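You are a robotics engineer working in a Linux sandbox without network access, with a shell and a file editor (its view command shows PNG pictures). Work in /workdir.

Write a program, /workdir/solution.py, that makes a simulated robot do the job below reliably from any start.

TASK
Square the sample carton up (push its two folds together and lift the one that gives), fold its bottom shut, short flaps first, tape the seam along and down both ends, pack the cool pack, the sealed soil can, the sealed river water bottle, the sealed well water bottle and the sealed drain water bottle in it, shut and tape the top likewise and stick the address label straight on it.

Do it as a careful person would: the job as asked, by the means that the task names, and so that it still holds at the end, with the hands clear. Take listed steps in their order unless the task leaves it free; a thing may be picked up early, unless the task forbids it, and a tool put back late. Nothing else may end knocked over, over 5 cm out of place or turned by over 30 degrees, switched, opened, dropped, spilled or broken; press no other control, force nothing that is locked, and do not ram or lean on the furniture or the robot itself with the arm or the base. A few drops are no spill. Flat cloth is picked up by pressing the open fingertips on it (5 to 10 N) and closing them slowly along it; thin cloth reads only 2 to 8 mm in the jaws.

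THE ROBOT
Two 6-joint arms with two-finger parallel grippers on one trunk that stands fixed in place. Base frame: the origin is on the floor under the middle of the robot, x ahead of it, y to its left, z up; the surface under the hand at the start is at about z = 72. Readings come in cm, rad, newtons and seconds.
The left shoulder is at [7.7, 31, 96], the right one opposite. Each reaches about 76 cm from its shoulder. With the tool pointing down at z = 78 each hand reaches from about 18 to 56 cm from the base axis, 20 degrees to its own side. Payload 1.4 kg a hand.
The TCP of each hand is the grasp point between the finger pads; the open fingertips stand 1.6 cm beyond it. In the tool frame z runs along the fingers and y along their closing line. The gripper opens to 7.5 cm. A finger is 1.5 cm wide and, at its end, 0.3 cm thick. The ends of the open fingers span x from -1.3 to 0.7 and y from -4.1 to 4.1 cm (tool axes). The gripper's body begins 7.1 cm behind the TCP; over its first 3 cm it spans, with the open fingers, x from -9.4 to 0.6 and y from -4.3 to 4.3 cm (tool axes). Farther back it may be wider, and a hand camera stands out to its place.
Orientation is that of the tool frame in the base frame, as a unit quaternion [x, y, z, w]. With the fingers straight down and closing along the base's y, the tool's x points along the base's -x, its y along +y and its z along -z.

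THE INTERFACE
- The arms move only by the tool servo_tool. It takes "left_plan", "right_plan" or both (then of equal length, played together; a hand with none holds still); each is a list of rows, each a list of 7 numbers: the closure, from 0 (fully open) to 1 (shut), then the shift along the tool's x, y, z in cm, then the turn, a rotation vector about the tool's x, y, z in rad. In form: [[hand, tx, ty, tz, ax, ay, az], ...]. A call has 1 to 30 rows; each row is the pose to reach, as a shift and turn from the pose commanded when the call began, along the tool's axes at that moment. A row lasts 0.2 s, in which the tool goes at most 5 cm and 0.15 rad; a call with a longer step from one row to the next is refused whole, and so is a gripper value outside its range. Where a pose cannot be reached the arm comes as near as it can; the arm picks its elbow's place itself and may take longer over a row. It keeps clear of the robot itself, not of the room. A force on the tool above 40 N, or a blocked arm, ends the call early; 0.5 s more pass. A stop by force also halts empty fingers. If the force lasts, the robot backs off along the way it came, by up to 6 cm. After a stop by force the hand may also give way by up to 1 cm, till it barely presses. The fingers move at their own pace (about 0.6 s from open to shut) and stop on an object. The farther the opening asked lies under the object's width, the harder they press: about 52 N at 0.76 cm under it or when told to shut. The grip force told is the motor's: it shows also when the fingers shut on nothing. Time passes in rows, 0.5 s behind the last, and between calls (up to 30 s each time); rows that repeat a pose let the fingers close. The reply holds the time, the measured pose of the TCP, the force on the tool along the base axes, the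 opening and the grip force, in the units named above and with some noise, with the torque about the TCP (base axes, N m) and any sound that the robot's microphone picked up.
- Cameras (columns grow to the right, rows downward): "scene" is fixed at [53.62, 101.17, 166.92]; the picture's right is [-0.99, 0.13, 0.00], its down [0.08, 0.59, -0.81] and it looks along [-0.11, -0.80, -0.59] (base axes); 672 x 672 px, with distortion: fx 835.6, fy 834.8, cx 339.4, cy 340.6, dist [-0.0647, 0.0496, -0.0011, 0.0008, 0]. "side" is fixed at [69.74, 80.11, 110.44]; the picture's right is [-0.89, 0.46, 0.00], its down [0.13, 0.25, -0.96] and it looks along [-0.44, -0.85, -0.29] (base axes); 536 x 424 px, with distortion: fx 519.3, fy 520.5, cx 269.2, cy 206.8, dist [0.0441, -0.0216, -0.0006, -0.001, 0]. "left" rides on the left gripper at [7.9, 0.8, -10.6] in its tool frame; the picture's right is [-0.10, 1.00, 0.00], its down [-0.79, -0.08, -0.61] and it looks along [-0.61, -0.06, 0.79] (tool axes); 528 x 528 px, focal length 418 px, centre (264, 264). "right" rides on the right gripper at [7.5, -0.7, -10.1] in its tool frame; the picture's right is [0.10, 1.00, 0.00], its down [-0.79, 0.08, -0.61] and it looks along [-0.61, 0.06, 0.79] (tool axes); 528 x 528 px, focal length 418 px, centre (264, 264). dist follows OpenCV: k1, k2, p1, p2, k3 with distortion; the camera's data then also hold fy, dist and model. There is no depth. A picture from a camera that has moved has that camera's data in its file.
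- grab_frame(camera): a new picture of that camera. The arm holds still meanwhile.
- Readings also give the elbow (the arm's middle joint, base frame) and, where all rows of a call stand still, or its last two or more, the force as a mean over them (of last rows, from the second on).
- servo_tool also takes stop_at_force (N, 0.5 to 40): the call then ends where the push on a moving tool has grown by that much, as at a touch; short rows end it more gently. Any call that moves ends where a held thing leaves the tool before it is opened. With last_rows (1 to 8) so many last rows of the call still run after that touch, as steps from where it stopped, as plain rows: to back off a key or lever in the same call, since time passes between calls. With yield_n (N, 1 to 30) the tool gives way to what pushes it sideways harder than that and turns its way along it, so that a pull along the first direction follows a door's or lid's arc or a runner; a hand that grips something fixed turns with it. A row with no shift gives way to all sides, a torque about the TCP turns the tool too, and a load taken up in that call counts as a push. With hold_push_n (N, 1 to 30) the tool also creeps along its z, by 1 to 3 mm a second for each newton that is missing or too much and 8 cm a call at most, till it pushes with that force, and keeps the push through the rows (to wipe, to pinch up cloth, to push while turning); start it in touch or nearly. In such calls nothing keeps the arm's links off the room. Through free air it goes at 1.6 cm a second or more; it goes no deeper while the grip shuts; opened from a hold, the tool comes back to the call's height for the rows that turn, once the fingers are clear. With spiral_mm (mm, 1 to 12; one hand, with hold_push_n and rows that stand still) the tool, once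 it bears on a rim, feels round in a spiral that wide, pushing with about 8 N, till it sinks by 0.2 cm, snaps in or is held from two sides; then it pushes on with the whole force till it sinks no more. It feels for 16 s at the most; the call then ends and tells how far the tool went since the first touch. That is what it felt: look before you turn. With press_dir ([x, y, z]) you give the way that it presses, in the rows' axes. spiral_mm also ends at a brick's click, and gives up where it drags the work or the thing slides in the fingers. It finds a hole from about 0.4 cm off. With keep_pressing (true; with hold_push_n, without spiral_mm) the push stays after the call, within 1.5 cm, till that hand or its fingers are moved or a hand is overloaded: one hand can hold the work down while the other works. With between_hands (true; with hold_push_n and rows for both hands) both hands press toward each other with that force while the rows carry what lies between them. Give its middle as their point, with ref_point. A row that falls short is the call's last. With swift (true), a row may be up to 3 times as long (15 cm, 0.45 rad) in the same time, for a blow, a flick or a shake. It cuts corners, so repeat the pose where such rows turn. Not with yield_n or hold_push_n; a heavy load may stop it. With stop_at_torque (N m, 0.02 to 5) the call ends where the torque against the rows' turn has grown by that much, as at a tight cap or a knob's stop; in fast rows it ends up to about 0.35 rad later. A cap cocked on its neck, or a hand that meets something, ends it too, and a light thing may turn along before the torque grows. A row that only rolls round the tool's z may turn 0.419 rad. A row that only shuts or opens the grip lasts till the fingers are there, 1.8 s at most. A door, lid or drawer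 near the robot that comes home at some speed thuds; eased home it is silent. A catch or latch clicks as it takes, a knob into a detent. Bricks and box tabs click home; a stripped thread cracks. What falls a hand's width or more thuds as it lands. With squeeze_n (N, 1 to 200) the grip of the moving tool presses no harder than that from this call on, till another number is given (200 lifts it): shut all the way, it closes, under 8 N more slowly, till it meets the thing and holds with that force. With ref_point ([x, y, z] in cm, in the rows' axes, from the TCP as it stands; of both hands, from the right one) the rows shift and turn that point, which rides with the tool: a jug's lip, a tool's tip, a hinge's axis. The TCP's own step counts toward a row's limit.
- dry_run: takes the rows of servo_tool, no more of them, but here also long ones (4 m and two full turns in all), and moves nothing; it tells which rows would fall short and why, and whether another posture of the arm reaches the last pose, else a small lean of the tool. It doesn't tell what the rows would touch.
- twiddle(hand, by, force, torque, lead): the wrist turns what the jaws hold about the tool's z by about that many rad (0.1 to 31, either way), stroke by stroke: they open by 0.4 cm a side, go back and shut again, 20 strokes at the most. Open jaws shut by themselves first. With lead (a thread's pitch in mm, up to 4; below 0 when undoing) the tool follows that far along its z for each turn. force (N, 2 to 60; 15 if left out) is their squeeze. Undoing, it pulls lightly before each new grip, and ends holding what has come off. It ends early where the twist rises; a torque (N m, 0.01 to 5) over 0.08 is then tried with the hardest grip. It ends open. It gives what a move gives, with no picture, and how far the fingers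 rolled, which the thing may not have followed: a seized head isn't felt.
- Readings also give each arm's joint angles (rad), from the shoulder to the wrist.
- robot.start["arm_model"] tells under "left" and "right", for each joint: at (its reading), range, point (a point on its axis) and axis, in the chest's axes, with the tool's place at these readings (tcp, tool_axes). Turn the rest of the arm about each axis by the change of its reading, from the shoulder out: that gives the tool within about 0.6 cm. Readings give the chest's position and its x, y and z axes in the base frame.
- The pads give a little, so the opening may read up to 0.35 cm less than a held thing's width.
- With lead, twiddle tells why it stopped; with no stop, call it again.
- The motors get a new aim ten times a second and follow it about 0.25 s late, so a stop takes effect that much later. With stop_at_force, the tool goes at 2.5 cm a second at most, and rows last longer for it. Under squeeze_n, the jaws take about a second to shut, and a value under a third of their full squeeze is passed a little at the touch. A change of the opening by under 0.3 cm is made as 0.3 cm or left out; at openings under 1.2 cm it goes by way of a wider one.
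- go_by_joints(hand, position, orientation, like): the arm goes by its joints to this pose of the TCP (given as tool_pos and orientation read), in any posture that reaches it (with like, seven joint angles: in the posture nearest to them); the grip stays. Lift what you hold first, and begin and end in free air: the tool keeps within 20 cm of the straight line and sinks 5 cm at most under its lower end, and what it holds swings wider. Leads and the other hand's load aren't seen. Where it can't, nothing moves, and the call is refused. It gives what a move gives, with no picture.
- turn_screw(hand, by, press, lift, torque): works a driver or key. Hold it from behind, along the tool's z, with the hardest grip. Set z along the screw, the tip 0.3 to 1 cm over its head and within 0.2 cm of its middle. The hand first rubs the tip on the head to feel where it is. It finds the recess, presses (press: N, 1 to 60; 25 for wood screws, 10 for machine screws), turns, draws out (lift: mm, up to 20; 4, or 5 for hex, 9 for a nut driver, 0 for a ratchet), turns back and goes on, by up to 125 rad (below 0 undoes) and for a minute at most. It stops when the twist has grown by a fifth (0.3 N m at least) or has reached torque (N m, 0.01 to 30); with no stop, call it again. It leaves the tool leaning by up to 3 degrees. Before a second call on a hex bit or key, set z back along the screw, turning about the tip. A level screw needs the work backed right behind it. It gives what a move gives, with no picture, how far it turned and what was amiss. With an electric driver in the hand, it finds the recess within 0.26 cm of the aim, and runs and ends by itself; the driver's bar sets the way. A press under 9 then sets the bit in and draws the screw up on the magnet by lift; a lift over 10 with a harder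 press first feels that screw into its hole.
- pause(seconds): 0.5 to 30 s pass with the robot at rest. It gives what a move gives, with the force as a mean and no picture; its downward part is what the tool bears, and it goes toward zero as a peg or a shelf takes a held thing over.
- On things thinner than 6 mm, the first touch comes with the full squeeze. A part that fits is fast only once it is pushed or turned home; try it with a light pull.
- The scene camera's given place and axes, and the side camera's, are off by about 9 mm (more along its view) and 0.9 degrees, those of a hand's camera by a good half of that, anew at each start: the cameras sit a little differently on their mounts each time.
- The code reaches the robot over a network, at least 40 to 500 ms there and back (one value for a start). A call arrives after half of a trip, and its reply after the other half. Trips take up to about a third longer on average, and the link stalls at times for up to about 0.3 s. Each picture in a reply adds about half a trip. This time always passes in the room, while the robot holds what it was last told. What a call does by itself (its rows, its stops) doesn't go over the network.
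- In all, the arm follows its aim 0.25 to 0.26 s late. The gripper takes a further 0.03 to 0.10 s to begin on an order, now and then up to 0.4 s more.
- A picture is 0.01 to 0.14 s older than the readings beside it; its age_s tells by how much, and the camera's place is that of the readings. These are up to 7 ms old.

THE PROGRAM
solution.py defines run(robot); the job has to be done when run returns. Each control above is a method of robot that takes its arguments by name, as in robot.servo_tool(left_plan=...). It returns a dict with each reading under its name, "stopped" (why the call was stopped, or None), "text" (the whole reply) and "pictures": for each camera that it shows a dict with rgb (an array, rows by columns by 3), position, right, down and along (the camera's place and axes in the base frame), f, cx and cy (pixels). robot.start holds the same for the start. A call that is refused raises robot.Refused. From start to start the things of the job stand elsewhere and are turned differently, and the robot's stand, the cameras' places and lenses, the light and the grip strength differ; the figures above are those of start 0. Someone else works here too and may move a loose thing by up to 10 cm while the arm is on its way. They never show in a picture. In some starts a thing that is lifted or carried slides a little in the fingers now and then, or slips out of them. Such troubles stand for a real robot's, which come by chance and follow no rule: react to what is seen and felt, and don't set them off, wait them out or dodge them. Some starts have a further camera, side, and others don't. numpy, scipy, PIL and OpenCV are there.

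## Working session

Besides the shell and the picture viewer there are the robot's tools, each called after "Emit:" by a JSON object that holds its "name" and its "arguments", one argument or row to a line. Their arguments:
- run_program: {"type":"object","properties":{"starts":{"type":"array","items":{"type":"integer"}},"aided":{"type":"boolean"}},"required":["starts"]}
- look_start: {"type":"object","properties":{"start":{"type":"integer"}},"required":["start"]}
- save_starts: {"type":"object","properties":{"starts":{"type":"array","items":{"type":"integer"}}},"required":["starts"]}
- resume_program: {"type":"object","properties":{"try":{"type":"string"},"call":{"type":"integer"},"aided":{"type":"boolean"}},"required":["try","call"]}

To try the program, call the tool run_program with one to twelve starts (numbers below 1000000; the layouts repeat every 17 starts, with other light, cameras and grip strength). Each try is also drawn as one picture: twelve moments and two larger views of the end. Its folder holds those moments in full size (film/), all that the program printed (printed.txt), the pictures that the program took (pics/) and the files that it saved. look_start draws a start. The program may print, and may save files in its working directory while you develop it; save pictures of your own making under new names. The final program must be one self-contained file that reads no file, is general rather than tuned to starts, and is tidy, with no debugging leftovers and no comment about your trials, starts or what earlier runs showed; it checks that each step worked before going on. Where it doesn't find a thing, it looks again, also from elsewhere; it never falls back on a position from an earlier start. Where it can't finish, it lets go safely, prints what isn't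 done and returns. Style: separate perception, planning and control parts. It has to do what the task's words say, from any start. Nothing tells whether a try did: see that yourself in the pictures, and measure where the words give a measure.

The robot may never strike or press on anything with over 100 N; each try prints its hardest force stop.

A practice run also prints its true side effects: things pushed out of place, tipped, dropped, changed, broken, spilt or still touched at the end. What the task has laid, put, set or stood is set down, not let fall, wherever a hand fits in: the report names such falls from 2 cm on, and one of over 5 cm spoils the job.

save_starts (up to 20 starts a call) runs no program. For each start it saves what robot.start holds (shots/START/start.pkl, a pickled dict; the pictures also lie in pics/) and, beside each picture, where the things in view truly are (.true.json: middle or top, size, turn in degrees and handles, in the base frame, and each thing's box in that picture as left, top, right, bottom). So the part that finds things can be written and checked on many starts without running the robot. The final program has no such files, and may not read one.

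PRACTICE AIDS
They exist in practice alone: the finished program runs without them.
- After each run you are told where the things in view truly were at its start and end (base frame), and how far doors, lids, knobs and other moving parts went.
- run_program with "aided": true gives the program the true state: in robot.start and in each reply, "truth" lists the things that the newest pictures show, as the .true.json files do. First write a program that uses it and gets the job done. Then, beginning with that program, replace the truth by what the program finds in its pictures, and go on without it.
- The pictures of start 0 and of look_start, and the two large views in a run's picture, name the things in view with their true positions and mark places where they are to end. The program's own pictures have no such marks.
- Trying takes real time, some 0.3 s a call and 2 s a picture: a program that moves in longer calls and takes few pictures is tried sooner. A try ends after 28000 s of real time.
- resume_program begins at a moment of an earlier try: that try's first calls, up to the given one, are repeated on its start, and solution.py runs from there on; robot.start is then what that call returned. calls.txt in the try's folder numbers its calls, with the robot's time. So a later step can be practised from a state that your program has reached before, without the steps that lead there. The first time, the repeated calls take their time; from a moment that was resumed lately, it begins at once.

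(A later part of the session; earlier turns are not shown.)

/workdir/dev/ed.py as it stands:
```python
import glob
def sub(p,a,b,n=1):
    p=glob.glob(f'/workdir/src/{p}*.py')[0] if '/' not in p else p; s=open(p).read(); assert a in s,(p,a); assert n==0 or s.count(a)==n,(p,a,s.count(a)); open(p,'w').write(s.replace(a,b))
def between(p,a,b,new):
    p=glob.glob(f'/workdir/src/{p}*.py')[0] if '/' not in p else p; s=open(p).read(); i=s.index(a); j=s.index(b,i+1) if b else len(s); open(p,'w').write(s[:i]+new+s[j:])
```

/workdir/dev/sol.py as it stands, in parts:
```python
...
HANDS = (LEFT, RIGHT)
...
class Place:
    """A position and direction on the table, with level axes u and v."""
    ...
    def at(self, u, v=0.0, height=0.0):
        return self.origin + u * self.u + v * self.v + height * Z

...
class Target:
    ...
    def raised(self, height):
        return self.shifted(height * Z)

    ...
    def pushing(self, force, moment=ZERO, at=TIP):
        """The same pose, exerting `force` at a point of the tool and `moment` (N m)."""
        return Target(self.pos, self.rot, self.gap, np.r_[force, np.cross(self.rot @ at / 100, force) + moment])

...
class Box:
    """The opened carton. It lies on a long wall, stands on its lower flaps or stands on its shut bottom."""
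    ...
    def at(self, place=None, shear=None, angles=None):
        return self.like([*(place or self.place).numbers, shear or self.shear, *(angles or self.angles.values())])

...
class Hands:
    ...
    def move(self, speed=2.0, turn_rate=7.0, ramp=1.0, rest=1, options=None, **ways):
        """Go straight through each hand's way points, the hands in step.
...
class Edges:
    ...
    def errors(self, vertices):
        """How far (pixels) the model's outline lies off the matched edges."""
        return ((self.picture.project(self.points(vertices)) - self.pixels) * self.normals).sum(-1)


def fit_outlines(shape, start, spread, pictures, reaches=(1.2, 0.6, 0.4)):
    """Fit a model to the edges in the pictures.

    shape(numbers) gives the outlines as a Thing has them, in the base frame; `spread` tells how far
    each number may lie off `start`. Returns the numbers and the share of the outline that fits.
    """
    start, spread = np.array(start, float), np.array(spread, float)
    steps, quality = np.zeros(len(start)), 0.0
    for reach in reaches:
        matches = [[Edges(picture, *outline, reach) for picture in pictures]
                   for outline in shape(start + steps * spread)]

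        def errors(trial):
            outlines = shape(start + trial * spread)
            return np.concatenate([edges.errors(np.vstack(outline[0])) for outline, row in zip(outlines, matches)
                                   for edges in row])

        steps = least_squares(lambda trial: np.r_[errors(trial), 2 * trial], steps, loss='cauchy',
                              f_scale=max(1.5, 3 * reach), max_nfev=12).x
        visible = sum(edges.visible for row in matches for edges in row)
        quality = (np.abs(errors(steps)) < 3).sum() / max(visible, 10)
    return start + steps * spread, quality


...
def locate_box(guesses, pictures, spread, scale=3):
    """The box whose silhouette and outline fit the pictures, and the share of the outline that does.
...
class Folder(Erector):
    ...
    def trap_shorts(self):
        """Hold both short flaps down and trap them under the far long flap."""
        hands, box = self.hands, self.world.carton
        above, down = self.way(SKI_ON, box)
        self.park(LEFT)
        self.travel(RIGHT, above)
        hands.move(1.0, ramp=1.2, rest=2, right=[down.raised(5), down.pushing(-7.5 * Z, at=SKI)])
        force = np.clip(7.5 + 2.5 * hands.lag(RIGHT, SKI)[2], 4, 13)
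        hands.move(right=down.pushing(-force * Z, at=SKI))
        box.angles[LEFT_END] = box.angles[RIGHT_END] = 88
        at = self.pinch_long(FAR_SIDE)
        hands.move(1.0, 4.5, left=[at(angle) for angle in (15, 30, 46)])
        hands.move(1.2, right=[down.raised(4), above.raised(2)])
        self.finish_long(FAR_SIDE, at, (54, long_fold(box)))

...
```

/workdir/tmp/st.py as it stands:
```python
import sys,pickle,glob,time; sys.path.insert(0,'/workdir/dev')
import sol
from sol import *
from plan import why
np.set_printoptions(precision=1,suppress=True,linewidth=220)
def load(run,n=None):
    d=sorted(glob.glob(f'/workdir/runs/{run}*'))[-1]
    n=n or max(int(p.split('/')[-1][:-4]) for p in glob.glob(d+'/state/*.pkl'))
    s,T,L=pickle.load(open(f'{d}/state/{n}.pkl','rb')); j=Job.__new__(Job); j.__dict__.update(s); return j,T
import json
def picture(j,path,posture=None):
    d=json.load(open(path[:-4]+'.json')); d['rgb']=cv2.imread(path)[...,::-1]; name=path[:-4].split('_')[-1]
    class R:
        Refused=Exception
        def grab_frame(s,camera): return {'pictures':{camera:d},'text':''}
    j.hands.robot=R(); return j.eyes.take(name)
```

View /workdir/tmp/z.png

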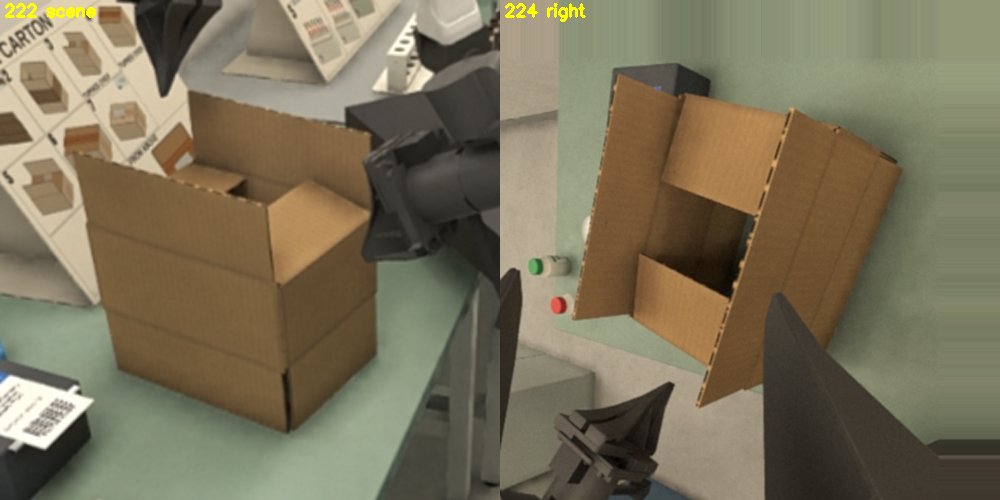

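```bash
cd /workdir; cat src/e_planning.py; sed -n '/    def solve/,/    def [a-z]*(/p' src/b_robot.py
```

```text
# =====================================================================================================
# Planning
# =====================================================================================================

PARKED = np.array([-0.6, 0.0, 1.35, 1.1, 1.57, 0.0])
RANDOM = np.random.default_rng(1)
PAST_TIP = np.flatnonzero(FROM_TIP > 2.4)                           # spheres that must never touch the work
TAPER = np.clip(FROM_TIP / 10, 0.3, 1)[PAST_TIP]                    # near the tips less room will do
JOINT_SWEEP = np.array([45, 45, 38, 24, 18, 10.0])                  # cm that the hand goes for one rad


class World:
    """Everything on the table, as last seen."""

    def __init__(self):
        self.table = self.gun_home = None
        self.label_waiting = True
        self.leaflet, self.feeder, self.gun, self.flat = Leaflet(), make_feeder(), make_gun(), make_flat_carton()
        self.carton = self.flat                 # a Box, once it is open
        self.bottles = [make_bottle(f'{water} water bottle', colour)
                        for water, colour in (('river', BLUE), ('well', GREEN), ('drain', RED))]
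        self.items, self.packed = [make_cool_pack(), make_can()] + self.bottles, []

    def things(self):
        return [self.leaflet, self.feeder, self.gun, self.carton] + self.items

    def loose(self):
        """The things that somebody might move, and that are still needed."""
        return [self.gun] + [self.feeder] * self.label_waiting + self.items

    def fixtures(self):
        """The obstacles that have to stay where they are."""
        return self.solids(self.carton, *self.items)

    def solids(self, *without):
        """All obstacles but these things. Until the leaflet is found, all space at its height is one."""
        if self.leaflet.place is None:
            return [Solid([60, 0, TABLE_Z], [200, 200, Leaflet.HEIGHT + 1])]
        return self.table.surroundings() + [solid for thing in self.things() if thing.place is not None
                                            and thing not in without for solid in thing.solids()]


def room_left(arm, q, gap, solids, other=None, held=(), work=()):
    """How much room (cm) an arm has in these postures; only the fingertips may touch the table.

    `other` holds the other arm's spheres, `held` those of a load in the tool frame; `work` is a bar to the arm alone.
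    """
    spheres = arm.spheres(q, gap)
    room = [trunk_clearance(spheres) - 1.5, clearance(spheres, RADII, solids),
            clearance(spheres[..., len(HAND):, :], RADII[len(HAND):], work) + 2,
            ((spheres[..., PAST_TIP, 2] - RADII[PAST_TIP] - TABLE_Z) / TAPER).min(-1)]
    if other is not None:
        room.append(separation(spheres, WIDE_RADII, *other))
    if len(held):
        pos, rot = arm.pose(q)
        load = pos[..., None, :] + held[:, :3] @ np.swapaxes(rot, -1, -2)
        links = slice(len(HAND) + 4, None)
        room += [clearance(load, held[:, 3], [*solids, *TRUNK, *SHOULDERS]),
                 (load[..., 2] - held[:, 3] - TABLE_Z).min(-1),
                 separation(load, held[:, 3], spheres[..., links, :], RADII[links])]
        if other is not None:
            room.append(separation(load, held[:, 3], *other))
    return np.min(room, 0)


def room_at_work(pos, rot, gap, work):
    """How much room a hand has at solids that only its fingertips may touch."""
    own = PAST_TIP < len(HAND)
    spheres, radii = hand_spheres(pos, rot, gap)[..., PAST_TIP[own], :], RADII[PAST_TIP[own]]
    return np.min([((solid.distance(spheres) - radii) / TAPER[own]).min(-1) for solid in work], 0)


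def ease(arm, pos, rot, gap, solids, **conditions):
    """Like room_left, for poses of the tool; nearness to the joints' limits counts as lack of room."""
    q, leeway = arm.solve(pos, rot)
    room, gap = np.array(20 * leeway), np.broadcast_to(gap, leeway.shape).ravel()
    able = np.flatnonzero(leeway > 0)
    for batch in np.array_split(able, 1 + len(able) // 800) if len(able) else ():
        room.flat[batch] = np.minimum(room.flat[batch],
                                      room_left(arm, q.reshape(-1, 6)[batch], gap[batch], solids, **conditions))
    return room


def plan_route(arm, start, goal, room, wanted=3.0):
    """Postures from start to goal between which `room` (a function of postures) stays ample."""
    ends = np.array([start, goal])
    end_room = np.minimum(room(ends), wanted) - 0.4

    def slack(q):
        away = (np.abs(q[..., None, :] - ends) * JOINT_SWEEP).max(-1)
        outward = arm.chain(q)[0][..., 4, :] - arm.base
        radial = (outward * heading(np.degrees(arm.sign * q[..., 0]))).sum(-1)
        return np.minimum(room(q) - np.minimum(wanted, (end_room + 0.1 * away).min(-1)), radial - 5)

    def free(a, b):
        line = np.linspace(a, b, 3 + int(norm((b - a) * JOINT_SWEEP) / 1.5))
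        return slack(line[::6]).min() > 0 and slack(line).min() > 0

    if free(start, goal):
        return [start, goal]
    nodes = [ends]
    for pos, rot in zip(*arm.pose(ends)):
        shifts = grid((0, 4, 9, 16), (0, 4, 9, 16))[1:] @ [Z, -rot[:, 2]]
        q, leeway = arm.solve(pos + shifts, rot)
        nodes.append(q[leeway > 0.02])
    for spread in (0.15, 0.3, 0.6):
        nodes.append(start + RANDOM.uniform(-0.2, 1.2, (90, 1)) * (goal - start) + RANDOM.normal(0, spread, (90, 6))
                     - spread * np.array([0, 0.8, 0.3, 0, 0, 0]))
    nodes = np.vstack(nodes)
    nodes = nodes[((slack(nodes) > 0) & (arm.leeway(nodes) > 0.05)) | (np.arange(len(nodes)) < 2)]
    cost, checked = norm((nodes[:, None] - nodes) * JOINT_SWEEP) + 6, set()
    cost[0, 1] = cost[1, 0] = np.inf
    for _ in range(700):
        before = dijkstra(cost, indices=1, return_predecessors=True)[1]
        if before[0] < 0:
            break
        route = [0]
        while route[-1] != 1:
            route.append(before[route[-1]])
        for a, b in zip(route, route[1:]):
            if (a, b) not in checked and not free(nodes[a], nodes[b]):
                cost[a, b] = cost[b, a] = np.inf
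                break
            checked.add((a, b))
        else:
            return list(nodes[route])
    if wanted > 1.6:
        return plan_route(arm, start, goal, room, wanted / 2)
    raise Setback('no free way for the arm')


# ---- views

def in_sight(eyes, points, solids):
    """Whether no solid stands between each eye (n, 3) and each point (m, 3)."""
    shares = np.linspace(0.05, 0.9, 18)[:, None]
    lines = eyes[:, None, None] + shares * (points[:, None] - eyes[:, None, None])
    return clearance(lines, 0.0, [*solids, *TRUNK, *SHOULDERS]) > 0.6


def image_points(arm, mount, q, points):
    """Where points (m, 3) fall in a hand's camera: x / z, y / z and z, for each posture."""
    pos, rot = arm.pose(q)
    seen = (points - (pos + rot @ mount[0])[:, None]) @ (rot @ mount[1])
    return np.concatenate([seen[..., :2] / np.maximum(seen[..., 2:], 1), seen[..., 2:]], -1)


def sample_views(arm, mount, points, distances, solids, other, count=3000, lowest=35):
    """Free postures whose camera looks at one of the points, and which of the points each one sees."""
    rise = np.degrees(np.arcsin(RANDOM.uniform(sin(lowest), 1, count)))
    axes = aim(RANDOM.uniform(0, 360, count), rise, RANDOM.uniform(0, 360, count))
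    eye = RANDOM.choice(points, count) - RANDOM.uniform(*distances, (count, 1)) * axes[..., 2]
    rot = axes @ spin(0, -0.22) @ mount[1].T
    pos = eye - rot @ mount[0]
    free = ease(arm, pos, rot, FULL_GAP, solids, other=other) > 3.5
    q = arm.solve(pos[free], rot[free])[0]
    x, y, depth = np.moveaxis(image_points(arm, mount, q, points), -1, 0)
    framed = (depth > 10) & (np.abs(x) < 0.54) & (y > -0.54) & (y < np.where(np.abs(x) < 0.17, 0.2, -0.15))
    return q, framed, eye[free]


def calibration_views(arm, mount, landmarks, solids, other, count):
    """Postures whose views of the landmarks tell the most about the joints' offsets."""
    q, seen, eyes = sample_views(arm, mount, landmarks, (22, 48), solids, other)
    seen &= in_sight(eyes, landmarks, solids)
    base = image_points(arm, mount, q, landmarks)
    changes = [image_points(arm, mount, q + step, landmarks) for step in np.diag(OFFSET_SPREAD)]
    changes += [image_points(arm, mount, q, landmarks + shift) for shift in (X, Y)]
    slopes = (np.stack(changes, -1) - base[..., None])[:, :, :2] * (300 * seen[..., None, None])
    news, known, chosen = np.einsum('nmia,nmib->nab', slopes, slopes), np.eye(8), []
    for _ in range(min(count, len(q))):
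        best = np.trace(np.linalg.inv(known + news)[:, :6, :6] * np.outer(*[OFFSET_SPREAD * JOINT_SWEEP] * 2),
                        axis1=1, axis2=2).argmin()
        chosen.append(q[best])
        known, news[best] = known + news[best], 0
    return sorted(chosen, key=lambda posture: posture[5])


    def solve(self, pos, rot):
        """Joint angles for a pose, and how far (rad) they keep from the arm's limits."""
        d = pos - rot @ TCP - self.base
        yaw = np.arctan2(d[..., 1], d[..., 0])
        out = heading(np.degrees(yaw))
        x, y, z = (np.broadcast_to(rot[..., i], d.shape) for i in range(3))
        sideways = np.arcsin(np.clip((z * np.cross(Z, out)).sum(-1), -1, 1))
        dip = np.arctan2(-z[..., 2], (z * out).sum(-1))
        radial = np.hypot(d[..., 0], d[..., 1]) - 2 - WRIST * np.cos(dip)
        rise = d[..., 2] + WRIST * np.sin(dip)
        span, length = np.hypot(radial, rise), norm(FOREARM)
        bend = np.arccos(np.clip((span ** 2 - UPPER_ARM ** 2 - length ** 2) / (2 * UPPER_ARM * length), -1, 1))
        lift = np.arctan2(radial, rise) - np.arctan2(length * np.sin(bend), UPPER_ARM + length * np.cos(bend))
        elbow = bend + math.atan2(FOREARM[2], FOREARM[0])
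        up = out * np.sin(dip)[..., None] + Z * np.cos(dip)[..., None]
        roll = np.arctan2((y * up).sum(-1), -(x * up).sum(-1))
        pitch = wrap(dip - lift - elbow + math.pi / 2, 2 * math.pi)
        q = np.stack([self.sign * yaw, lift, elbow, pitch, math.pi / 2 - self.sign * sideways,
                      self.sign * roll], -1)
        return q, np.minimum(self.leeway(q), np.minimum(UPPER_ARM + length - span, norm(d[..., :2]) - 6) / 10)

    def leeway(self, q):
```

```bash
cd /workdir/dev; python3 - <<'EOF'
from ed import *
sub('d_','''        steps = least_squares(lambda trial: np.r_[errors(trial), 2 * trial], steps, loss='cauchy',
                              f_scale=max(1.5, 3 * reach), max_nfev=12).x
''','''        steps = least_squares(lambda trial: np.r_[tempered(errors(trial), max(1.5, 3 * reach)), 2 * trial], steps,
                              max_nfev=12).x
''')
sub('d_','''def fit_outlines(''','''def tempered(errors, scale):
    """Errors, reshaped so that the large ones count for little in a sum of squares."""
    return np.sign(errors) * scale * np.sqrt(np.log1p((errors / scale) ** 2))


def fit_outlines(''')
EOF
cd ..; dev/build; cat > tmp/t3.py <<'EOF'
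from st import *
import sol
_c=sol.climb
def climb(s,m):
    r=_c(s,m); print('   climb',r[0],round(r[1],1)); return r
sol.climb=climb
def pics_at(j,run,a,b):
  R=f'/workdir/runs/{run}/pics/'
  calls=[int(l.split()[0]) for l in open(R+'../calls.txt') if 'grab_frame' in l]
  fs=[f for f in sorted(glob.glob(R+'*.png'),key=lambda f:int(f.split('/')[-1].split('_')[0])) if '/000_' not in f]
  j.hands.drag={h:np.zeros(6) for h in HANDS}
  return [picture(j,f) for c,f in zip(calls[len(calls)-len(fs):],fs) if a<=c<=b]
if __name__=='__main__':
  j,T=load('109_start14',153)
  for a,b,ang in ((222,224,[62,0,70,0]),(222,224,[0,0,70,0]),(235,237,[62,0,70,0]),(251,253,[62,0,66,0]),(204,206,[0,0,62,0]),(204,206,[62,0,62,0])):
    g=Box(Place(41.3,-16.1,-58.7),88).at(angles=ang); t=time.time()
    bx,q=locate_box([g],pics_at(j,'109_start14',a,b),[3,3,8,4]+[10]*4); print(a,ang,bx.numbers,q,round(time.time()-t,1))
EOF
cd tmp; python3 t3.py
```

```text
   climb [ 0.   0.   0.  -0.1  0.  -0.2  0.   0. ] 1510.5
222 [62, 0, 70, 0] [ 41.3 -16.  -59.   88.9  59.9  -5.   69.5  -1.4] 0.8197530864197531 0.3
   climb [ 0.   0.   0.  -0.1  0.8 -0.2  0.   0.1] 1497.3
222 [0, 0, 70, 0] [ 41.3 -16.1 -58.6  88.8   8.5  -5.   69.2  -0.8] 0.755868544600939 0.3
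   climb [ 0.  -0.1  0.1  0.6  0.   0.   0.   0.1] 1484.2
235 [62, 0, 70, 0] [ 41.2 -16.4 -57.   87.8  62.3  -1.6  69.1  -0.5] 0.8877005347593583 0.3
   climb [ 0.4 -0.4  0.1  0.   0.1 -0.1  0.  -0.1] 1495.1
251 [62, 0, 66, 0] [ 42.4 -17.  -57.6  87.6  63.4  -2.9  63.9  -0.5] 0.8837209302325582 0.3
   climb [0.  0.  0.  0.2 0.  0.  1.  0. ] 1467.0
204 [0, 0, 62, 0] [ 41.3 -16.  -58.5  88.3  -1.5  -0.5  72.2  -0. ] 0.9275 0.3
   climb [ 0.  -0.1  0.1  0.2 -4.1 -0.1  0.8  0.1] 1385.4
204 [62, 0, 62, 0] [ 41.3 -16.  -58.5  88.5  17.5  -0.7  69.4   0.1] 0.7777777777777778 0.3
```

```bash
cd /workdir; grep -n "trap_shorts" -A1 runs/109_start2/log.txt runs/109_start4/log.txt runs/109_start14/log.txt runs/109_start7/log.txt | cut -c10-220 | grep -v "^$" | head -60; sed -n '/    def move/,/    def follow/p' src/c_control.py
```

```text
start2/log.txt:265:#262 trap_shorts:2822 R 42,-25,101 e-0.1,-0.2,-0.1 a2 g0.0 
start2/log.txt:266:#263 trap_shorts:2823 R 42,-25,90 e-0.8,-0.6,5.6 a4 g0.0 F0,0,-8 STOP stopped in row 14 (right hand): the force on the tool passed its limit at 46 N (the readin
start2/log.txt-267-   T [34.5, -22.7, 85.1] yaw -57 tilt 90 |
start2/log.txt:280:#276 trap_shorts:2822 R 30,-35,102 e0.3,0.3,-1.1 a2 g0.0 
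start2/log.txt:281:#277 trap_shorts:2822 R 42,-25,101 e0.5,0.3,-0.6 a2 g0.0 
start2/log.txt:282:#278 trap_shorts:2822 R 42,-25,101 e0.1,-0.0,-0.3 a1 g0.0 
start2/log.txt:283:#279 trap_shorts:2823 R 42,-25,90 e0.1,0.2,-1.0 a1 g0.0 F0,0,-8 
start2/log.txt-284-   T [34.3, -22.9, 85.1] yaw -56 tilt 90 | Lb=92 Rb=103
start2/log.txt:285:#280 trap_shorts:2825 R 42,-25,90 e0.1,0.3,-1.1 a1 g0.0 F0,0,-5 
start2/log.txt-286-#281 pinch_long:2797 L 39,-2,96 e-0.6,-0.3,-0.4 a1 g4.5 
start2/log.txt:291:#285 trap_shorts:2828 L 39,-9,94 e0.1,0.2,0.1 a1 g0.3 F0,0,-4 
start2/log.txt-292-   T [34.2, -23.0, 85.1] yaw -56 tilt 90 | Bb=47
start2/log.txt:293:#286 trap_shorts:2829 R 42,-25,103 e-0.0,-0.0,-0.4 a0 g0.0 
start2/log.txt-294-   T [34.2, -23.0, 85.1] yaw -56 tilt 90 | Lb=85 Rb=89
start4/log.txt:250:#242 trap_shorts:2822 R 35,-13,101 e-0.0,0.0,0.0 a1 g0.0  head pan, tilt: [0.047, 1.072]
start4/log.txt:251:#243 trap_shorts:2823 R 35,-13,90 e-0.8,0.1,-0.8 a4 g0.0 F0,0,-8  head pan, tilt: [0.047, 1.072]
start4/log.txt-252-   T [32.8, -21.9, 85.1] yaw -60 tilt 89 | Ft=4 Lb=105 Rb=98
start4/log.txt:253:#244 trap_shorts:2825 R 35,-13,90 e-0.8,0.1,-0.7 a4 g0.0 F0,0,-5  head pan, tilt: [0.047, 1.072]
start4/log.txt-254-#245 pinch_long:2797 L 39,0,96 e-0.2,0.2,-0.2 a0 g4.5  head pan, tilt: [0.047, 1.072]
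start4/log.txt:258:#248 trap_shorts:2828 L 39,-7,94 e-0.3,-0.3,-0.1 a1 g0.3 F0,0,-4  head pan, tilt: [0.047, 1.072]
start4/log.txt-259-   T [32.9, -21.8, 85.1] yaw -60 tilt 90 | Bb=46 Bw=92 Lw=88
start4/log.txt:260:#249 trap_shorts:2829 R 35,-13,103 e-0.1,0.2,-0.1 a0 g0.0  head pan, tilt: [0.047, 1.072]
start4/log.txt-261-   T [33.0, -21.8, 85.1] yaw -60 tilt 90 | Fb=-2 Lb=85 Rb=89
start4/log.txt:573:#545 trap_shorts:2822 R 36,-13,93 e-0.0,0.0,0.0 a0 g0.0  head pan, tilt: [0.047, 1.072]
start4/log.txt:574:#546 trap_shorts:2823 R 36,-13,82 e-0.2,0.0,-0.5 a1 g0.0 F0,0,-8  head pan, tilt: [0.047, 1.072]
start4/log.txt-575-   T [48.9, -13.8, 77.2] yaw -63 tilt 90 | Lt=101 Rt=89
start4/log.txt:576:#547 trap_shorts:2825 R 36,-13,82 e-0.2,0.1,-0.5 a1 g0.0 F0,0,-6  head pan, tilt: [0.047, 1.072]
start4/log.txt-577-#548 pinch_long:2797 L 41,0,88 e-0.0,-0.1,-0.1 a0 g4.5  head pan, tilt: [0.047, 1.072]
start4/log.txt:581:#551 trap_shorts:2828 L 40,-7,86 e0.1,-0.0,0.1 a0 g0.3 F0,0,-4  head pan, tilt: [0.047, 1.072]
start4/log.txt-582-   T [48.9, -13.7, 77.2] yaw -63 tilt 90 | Ft=47
start4/log.txt:583:#552 trap_shorts:2829 R 36,-13,95 e0.1,-0.1,-0.3 a1 g0.0  head pan, tilt: [0.047, 1.072]
start4/log.txt-584-   T [48.9, -13.7, 77.2] yaw -63 tilt 90 | Lt=87 Rt=86
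start14/log.txt:283:#272 trap_shorts:2822 R 36,-12,101 e-0.2,0.0,0.0 a0 g0.0 
start14/log.txt:284:#273 trap_shorts:2823 R 36,-12,90 e-1.0,-0.6,-1.5 a4 g0.0 F0,0,-8 
start14/log.txt-285-   T [34.5, -20.7, 85.1] yaw -58 tilt 88 | Ft=4 Rb=104
start14/log.txt:286:#274 trap_shorts:2825 R 36,-12,90 e-1.0,-0.5,-1.5 a4 g0.0 F0,0,-4 
start14/log.txt-287-#275 pinch_long:2797 L 41,1,96 e0.0,-0.2,-0.0 a0 g4.5 
start14/log.txt:291:#278 trap_shorts:2828 L 40,-6,94 e-0.2,-0.2,-0.0 a1 g0.3 F0,0,-4 
start14/log.txt-292-   T [34.6, -20.6, 85.1] yaw -59 tilt 90 | Bb=46 Bw=91 Lb=111 Lw=89
start14/log.txt:293:#279 trap_shorts:2829 R 36,-12,103 e-0.1,-0.2,-0.4 a1 g0.0 
start14/log.txt-294-   T [34.6, -20.6, 85.1] yaw -59 tilt 90 | Fb=-2 Lb=86 Rb=88
start7/log.txt:199:#195 trap_shorts:2822 R 34,-8,101 e-0.1,-0.0,-0.0 a0 g0.0 
start7/log.txt:200:#196 trap_shorts:2823 R 34,-8,90 e-0.9,-0.1,-0.9 a3 g0.0 F0,0,-8 
start7/log.txt-201-   T [31.1, -15.7, 85.1] yaw -59 tilt 90 | Ft=2 Lb=101 Rb=91
start7/log.txt:202:#197 trap_shorts:2825 R 34,-8,90 e-0.9,-0.1,-0.9 a3 g0.0 F0,0,-5 
start7/log.txt-203-#198 pinch_long:2797 L 39,6,96 e-0.1,0.0,-0.0 a0 g4.5 
start7/log.txt:206:#201 trap_shorts:2828 L 38,-2,94 e-0.2,-0.1,-0.0 a0 g0.3 F0,0,-4 
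start7/log.txt-207-   T [31.2, -15.6, 85.1] yaw -60 tilt 90 | Bb=47
start7/log.txt:208:#202 trap_shorts:2829 R 34,-8,103 e0.0,0.2,-0.2 a0 g0.0 
start7/log.txt-209-   T [31.2, -15.7, 85.1] yaw -60 tilt 90 | Lb=85 Rb=89
    def move(self, speed=2.0, turn_rate=7.0, ramp=1.0, rest=1, options=None, **ways):
        """Go straight through each hand's way points, the hands in step.

        speed, turn_rate and ramp bound the cm, degrees and newtons of change in one row.
        """
        ways = {hand: way if isinstance(way, list) else [way] for hand, way in ways.items()}
        now = {hand: self.targets[hand] for hand in ways}
        paths = {hand: [] for hand in ways}
        for index in range(max(map(len, ways.values()))):
            ahead, rows = {}, 1
            for hand, way in ways.items():
                a, b = now[hand], way[min(index, len(way) - 1)]
                ahead[hand] = b if b.gap is not None else b.opened(a.gap)
                rows = max(rows, norm(b.pos - a.pos) / speed, norm(b.wrench[:3] - a.wrench[:3]) / ramp,
                           math.degrees(norm(to_rotvec(a.rot.T @ b.rot))) / turn_rate)
            rows = math.ceil(rows - 1e-6)
            for hand in ways:
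                paths[hand] += [now[hand].toward(ahead[hand], (row + 1) / rows) for row in range(rows)]
            now = ahead
        self.play({hand: path + path[-1:] * rest for hand, path in paths.items()}, options)

    def follow(self, hand, postures, gap, pace=1.0):
```

```bash
cd /workdir/dev; python3 - <<'EOF'
from ed import *
sub('m_','''        hands.move(1.0, ramp=1.2, rest=2, right=[down.raised(5), down.pushing(-7.5 * Z, at=SKI)])
''','''        hands.move(1.0, ramp=1.2, right=[down.raised(5), down.raised(2).pushing(-4 * Z, at=SKI)])
        hands.move(CREEP, rest=2, right=down.pushing(-7.5 * Z, at=SKI))
''')
EOF
cd ..; dev/build; cd tmp; time python3 p4.py 0 1 2 3 5 6 7 8 14 2>&1 | cut -c1-200; cat ../src/g_layout.py
```

```text
0 t1 gun 7 [-2.3 -3.3 22.5] 2.7 3.0 t6 15 39 1.1 W [ 44. -18. -60.] H [ 36.2 -17.  -92. ] 2.0 F [ 41.5 -14.  -63. ] sq [((52, -20), 1.8), ((52, 42), 2.5)] up 1.4 ('right', (35, 25, 90)) -92.0 slide (3
1 t1 gun 8 [-3.4 -4.9 30. ] 1.3 2.7 t4 7 24 0.1 W [ 44. -16. -60.] H [ 36.2 -15.  -92. ] 3.6 F [ 41.5 -16.  -51. ] sq [((46, -35), 0.8), ((60, 68), 0.8)] up 1.4 ('right', (35, 25, 90)) -92.0 slide (21
2 t1 gun 7 [-2.3 -3.3 30. ] 2.8 3.6 t6 39 39 0.7 W [ 44. -18. -60.] H [ 36.2 -17.  -92. ] 2.0 F [  41.5  -18.  -111. ] sq [((52, 30), 3.2), ((52, 15), 2.8)] up 2.2 ('right', (60, 0, -90)) -92.0 slide 
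3 t1 gun 8 [-3.4 -4.9 30. ] 1.3 2.7 t1 6 3 0.3 W [ 42. -20. -60.] H [ 34.2 -19.  -92. ] 0.4 F [  43.    6. -111.] sq [((46, 42), 1.4), ((52, 30), 3.2)] up 1.4 ('right', (60, 25, -90)) -92.0 slide (18,
5 t1 gun 8 [-3.4 -4.9 30. ] 1.3 2.7 t6 17 38 0.3 W [ 44. -18. -60.] H [ 36.2 -17.  -92. ] 2.0 F [ 43. -16. -57.] sq [((52, -20), 1.8), ((60, 68), 0.8)] up 1.5 ('right', (35, 25, 90)) -92.0 slide (30,)
6 t1 gun 7 [  7.7  -3.  -60. ] 2.8 2.4 t6 24 38 1.1 W [ 44. -18. -60.] H [ 36.2 -17.  -92. ] 2.0 F [  44.5  -14.  -111. ] sq [((52, 30), 3.2), ((52, 30), 3.0)] up 3.0 ('right', (35, 0, -90)) -92.0 sli
7 t1 gun 0 [ -0.2 -10.2  30. ] 2.5 3.1 t1 23 7 0.6 W [ 42. -10. -60.] H [ 37.5  -8.6 -76. ] 4.0 F [  44.5    2.  -111. ] sq [((52, 30), 3.2), ((52, 30), 3.2)] up 2.6 ('right', (60, 25, -90)) -76.0 sli
8 t1 gun 7 [-2.3 -3.3 22.5] 2.7 3.0 t6 23 39 0.3 W [ 44. -18. -60.] H [ 36.2 -17.  -92. ] 2.0 F [ 41.5 -14.  -63. ] sq [((52, -20), 1.8), ((52, 42), 2.5)] up 1.4 ('right', (35, 25, 90)) -92.0 slide (3
14 t1 gun 8 [-3.4 -4.9 37.5] 1.5 2.3 t6 39 38 1.1 W [ 44. -18. -60.] H [ 36.2 -17.  -92. ] 2.0 F [ 44.5 -12.  -99. ] sq [((52, 30), 3.2), ((52, 42), 3.4)] up 2.0 ('right', (60, 0, -90)) -92.0 slide (2
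# ---- where to work

DRIFT = -2.0                             # how far squaring up pushes the carton along its length
BERTH = 2.0                              # the further room that the moving carton gets from the items


def as_spheres(points, radius=0.0):
    return np.c_[points, np.full(len(points), radius)]


def room_for(spheres, solids):
    return float(clearance(spheres[:, :3], spheres[:, 3], solids))


def in_the_way(world, zone):
    return [item for item in world.items if room_for(zone, item.solids()) < 1.1]


def all_but_flap(box, side):
    return [panel for index, panel in enumerate(box.panels()) if index != 2 * SIDES.index(side) + 1]


def box_steps(box):
    """The motions at a standing box, each with what it has to keep clear of."""
    steps = [(motion, {}) for motion in (SKI_ON, *ROLL_LONG.values(), *SHUT_LONG.values())]
    steps += [(TAPE_SEAM, {'held': HELD_GUN.spheres})]
    for hand in HANDS:
        steps += [(FOLD_SHORT[hand], {'work': all_but_flap(box, END[hand])}), (BACK_WALL[hand], {'work': box.panels()})]
    return steps


def plan_holding(world, arms, work):
    """Where both hands can hold the tube square, near the work place, and how much room they have there."""
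    box, fixtures, floor = Box(HOME, 90), world.fixtures(), patch((-12, 12), (-8.4, 8.4), 3.0, 2.6)
    swings = grid((0, -8, -16, -24, -32), (0, -3))
    places = [work.moved(shift - HALF_LENGTH, yaw=swing).moved(HALF_LENGTH) for swing, shift in swings]
    rooms = np.min([motion.rate(arms[motion.hand], box, fixtures, places)[1]
                    for motion in (*HOLD_SQUARE.values(), FOLD_SHORT[LEFT])]
                   + [[min(world.table.inset(place.world(floor)).min() + 1, clearance(place.world(floor), 0.0, fixtures))
                       for place in places]], 0)
    best = (np.minimum(rooms, 2.5) + swings @ [0.03, 0.08]).argmax()
    return places[best], rooms[best]


def plan_work(world, arms):
    """Places for folding and taping, best first, each with its merit and the spheres it needs free."""
    fixtures = world.fixtures()
    foot, floor = patch((-12, 12), (-8.4, 8.4), 3.0, 2.6), patch((-12.5, 12.5), (-12.5, 9), 3.0, 2.6)
    places = [Place(*numbers) for numbers in grid(np.arange(38, 55, 2), np.arange(-28, 5, 2), (-38, -45, -52, -60))]
    places = [place for place in places if world.table.inset(place.world(floor)).min() > 0
              and clearance(place.world(floor), 0.0, fixtures) > 1.5
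              and clearance(place.world(foot), 0.0, world.gun.solids(world.gun_home)) > -0.8]
    box, rooms = Box(HOME, 90), np.full(len(places), 3.0)
    turning = [(motion, {'work': swing_of(box)}) for motion in TURN_OVER.values()]
    for subject, steps in ((box.upright(), [(REACH_IN, {})] + box_steps(box.upright())), (box, box_steps(box) + turning),
                           ((after_swing(HOME), box.upright()), [(RAISE_BOX[RIGHT], {})])):
        for motion, conditions in steps:
            if places:
                rooms = np.minimum(rooms, motion.rate(arms[motion.hand], subject, fixtures, places, **conditions)[1])
                places, rooms = [place for place, room in zip(places, rooms) if room > -1], rooms[rooms > -1]
    plans = []
    for place, room in zip(places, rooms):
        for taped in (box.at(place), box.at(place).upright()):
            room = min(room, PIN_DOWN.rate(arms[LEFT], taped, fixtures, other=taping_spheres(arms[RIGHT], taped))[1][0])
        holding, room_there = plan_holding(world, arms, place)
        room = min(room, room_there)
        zone = np.vstack([as_spheres(place.world(floor), BERTH), as_spheres(holding.world(foot), BERTH), TURN_OVER[LEFT].sweep(box.at(place), (0, 22, 0)),
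                          TURN_OVER[RIGHT].sweep(box.at(place), (50, 45, 30))])
        plans.append((min(room, 2) + 0.2 * room - 0.4 * len(in_the_way(world, zone)), place, zone))
    return sorted(plans, key=lambda plan: -plan[0])


def slide_path(world, goal):
    """Places for the flat carton on its way to a goal, or None."""
    start, outline = world.carton.place.moved(8), border((-19.6, 19.6), (-FLAT_SIDE, FLAT_SIDE), 0.6)
    end, best = goal.moved(8), (0.1, None)
    for early, bulge in itertools.product((1, 2, 0.5), (ZERO, 5 * start.v, -5 * start.v, -5 * start.u)):
        middles = [Place(*(start.toward(end, share).origin + 4 * share * (1 - share) * bulge)[:2],
                         start.toward(end, share ** early).yaw) for share in np.linspace(0, 1, 9)]
        rooms = clearance(np.array([middle.world(outline) for middle in middles]), 0.0, world.fixtures() + TRUNK)
        room = min(1.5, (rooms + np.linspace(1, 0, 9) ** 4)[1:].min())
        if room > best[0] + 0.2 and world.table.inset(np.array([middle.origin for middle in middles])).min() > 5:
            best = room, [middle.moved(-8) for middle in middles]
    return best[1]


def plan_slide(world, arms, places, solids):
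    """The ways of two fingertips, far apart, that press on the flat carton and lead it through these places."""
    spots = grid(np.arange(-9, 27, 7), (-10.5, 0, 10.5), [1.0])
    tips, styles = np.stack([place.world(spots) for place in places], 1), grid((0, 30, -30), (70, 55), (0, 60, -60))
    spot, rooms, rots, spheres = np.arange(len(spots)).repeat(3), {}, {}, {}
    for hand, arm in arms.items():
        head, dip, roll = styles.T[:, None, :, None]
        rot = aim(bearing(tips - arm.base)[:, None] + head, dip, roll)
        room = ease(arm, (tips[:, None] - rot @ TIP)[:, :, ::2], rot[:, :, ::2], 0, solids).min(-1)
        merit = np.minimum(room, 3) - np.linspace(0, 0.3, len(styles))
        style = (merit.reshape(len(spots), 3, -1).argmax(-1) + np.arange(3) * len(styles) // 3).ravel()
        rots[hand], rooms[hand] = rot[spot, style], np.minimum(room[spot, style], world.table.inset(tips).min(1)[spot])
        spheres[hand] = arm.spheres(arm.solve(tips[spot] - rots[hand] @ TIP, rots[hand])[0][:, ::4])
    room, span = np.minimum(rooms[LEFT][:, None], rooms[RIGHT]), norm(spots[spot][:, None] - spots[spot])
    left, right = np.nonzero((room > 0.3) & (span > 12))
    room = np.minimum(room[left, right], separation(spheres[LEFT][left], WIDE_RADII, spheres[RIGHT][right], WIDE_RADII).min(-1) - 2)
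    if not np.any(room > 0.3):
        return None
    best = np.where(room > 0.3, np.minimum(room, 2.5) + np.minimum(span[left, right], 26) / 6, 0).argmax()
    return {hand: [Target.tip(tip, rot, 0) for tip, rot in zip(tips[spot[index]], rots[hand][index])]
            for hand, index in ((LEFT, left[best]), (RIGHT, right[best]))}


def tube_sweep(lying, standing):
    """Points of the tube on its way from lying to standing."""
    corners = lying.place.local(np.vstack(lying.pieces())) - FLAT_SIDE * Y
    corners = np.vstack([corners, (corners[:, None] + corners[::5]).reshape(-1, 3)[::7] / 2])
    stages = [(lying, 0, 0), (lying, 24, 0)] + carry_stages(lying, standing)
    return np.vstack([box.place.world(corners @ spin(0, math.radians(tilt)) + FLAT_SIDE * Y)
                      for box, tilt, _ in stages + [(stages[-1][0], 90, 0)]])


def plan_raising(arms, lying, place, solids):
    """How to stand the lying tube up at a place: the room, the hand, its style and the standing tube."""
    best = (-np.inf,)
    for twist in (0, -15, 12, -30):
        standing = Box(place.moved(yaw=twist), lying.shear)
        room = min(3, clearance(tube_sweep(lying, standing), 0.0, solids + TRUNK) + 1,
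                   *(Motion(hand, lambda box: [pinch_end(box, hand).opened(5).backed(off) for off in (0, PINCH_HOVER)])
                     .rate(arms[hand], standing, solids)[1][0] for hand in HANDS))
        for hand in HANDS:
            (style,), (ease_of_arm,) = RAISE_BOX[hand].rate(arms[hand], (lying, standing), solids)
            if min(room, ease_of_arm) > best[0] + 0.2:
                best = min(room, ease_of_arm), hand, style, standing
    return best


def raising_zone(lying, hand, style, standing, berth=BERTH):
    return np.vstack([as_spheres(tube_sweep(lying, standing), berth), FORK_FLAP[hand].sweep(lying, style)])


def plan_squaring(world, arms, work, zone):
    """The place for squaring the carton up, with its merit and all spheres that have to be free."""
    fixtures, sheet = world.fixtures(), patch(FLAT_ENDS, (-FLAT_SIDE, FLAT_SIDE), 0.6, 3.0)
    tips = np.array([[FLAT_ENDS[0] - 3, 0, 0], [FLAT_ENDS[1] + 3, 0, 0], [0, FLAT_SIDE, 0]])
    places = [world.carton.place] + [Place(*numbers).moved(-8) for numbers in grid(
        np.arange(28, 54, 1.5), np.arange(-32, 16, 2), np.arange(-135, -44, 6))]
    places = [place for place in places if world.table.inset(place.world(tips)).min() > 2
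              and world.table.inset(place.world(sheet)).min() > -6 and place.world(sheet)[:, 0].min() > 16.7
              and clearance(place.world(sheet), 0.0, fixtures) > 1]
    if not places:
        return None
    ratings = [motion.rate(arms[motion.hand], HOME, fixtures, places) for motion in (STOP_FOLD, LIFT_FOLD)]
    rooms = np.minimum(np.minimum(ratings[0][1], ratings[1][1]), np.maximum(
        *(FORK_FLAP[hand].rate(arms[hand], Box(HOME.moved(DRIFT), TUBE_SHEAR, True), fixtures, places)[1] for hand in HANDS)))

    def merit(place, room, spheres):
        return (min(room, 2) + 0.2 * min(room, 3) - 0.4 * len(in_the_way(world, spheres))
                - place.distance(work) / 60 + 0.4 * (place is world.carton.place))

    plans = []
    for index in np.flatnonzero(rooms > 0.3):
        place = places[index]
        spheres = np.vstack([zone, as_spheres(place.moved(DRIFT).world(sheet), BERTH), STOP_FOLD.sweep(place, ratings[0][0][index]),
                             LIFT_FOLD.sweep(place, ratings[1][0][index])])
        plans.append((merit(place, rooms[index], spheres), place, rooms[index], spheres))
    best, (holding, _) = None, plan_holding(world, arms, work)
    for bound, place, room, spheres in sorted(plans, key=lambda plan: -plan[0])[:40]:
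        if best and best[0] >= bound:
            break
        lying = Box(place.moved(DRIFT), TUBE_SHEAR, True)
        raising, hand, style, standing = plan_raising(arms, lying, holding, fixtures)
        path = slide_path(world, place) if raising > 0.3 else None
        if path and plan_slide(world, arms, path[:5], fixtures) and plan_slide(world, arms, path[4:], fixtures):
            spheres = np.vstack([spheres, raising_zone(lying, hand, style, standing),
                                 *(as_spheres(stop.world(sheet), BERTH / 2) for stop in path[1:])])
            if not best or merit(place, min(room, raising), spheres) > best[0]:
                best = merit(place, min(room, raising), spheres), place, spheres
    return best


def plan_layout(world, arms):
    """Where to square up, where to work, and the spheres that the items have to be clear of."""
    tried, best = [], None
    for merit, work, zone in plan_work(world, arms):
        if len(tried) < (2 if best else 6) and all(work.distance(other) > 4 for other in tried):
            tried.append(work)
            squaring = plan_squaring(world, arms, work, zone)
            if squaring and (not best or merit + squaring[0] > best[0]):
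                best = merit + squaring[0], squaring[1], work, squaring[2]
    if not best:
        raise Setback('no room to work in')
    return best[1:]




def plan_labelling(world, arms):
    """The dip at the feeder and the hold on the label that leave the most room, there and at the box."""
    box, feeder = world.carton, world.feeder

    def way(_, dip, hold):
        return peel_label(feeder.place, dip, *hold) + lay_label(box, *hold)

    motion = Motion(LEFT, way, (28, 20, 36), LABEL_HOLDS)
    (style,), (room,) = motion.rate(arms[LEFT], None, world.solids(box, feeder), work=box.solids() + feeder.solids())
    return style, room
real	4m5.931s
user	3m48.683s
sys	0m16.448s
```

```bash
cd /workdir; dev/build; cat solution.py; ls dev/once.py; grep -n "down.raised(2)" dev/sol.py; grep -n "def tempered\|def roofed" dev/sol.py
```

```text
import sys; sys.path.insert(0,'/workdir/dev')
def run(robot):
    import devrun; devrun.run(robot)
2866:        hands.move(1.0, ramp=1.2, right=[down.raised(5), down.raised(2).pushing(-4 * Z, at=SKI)])
1069:def tempered(errors, scale):
1140:def roofed(box, pictures):ls: cannot access 'dev/once.py': No such file or directory
```

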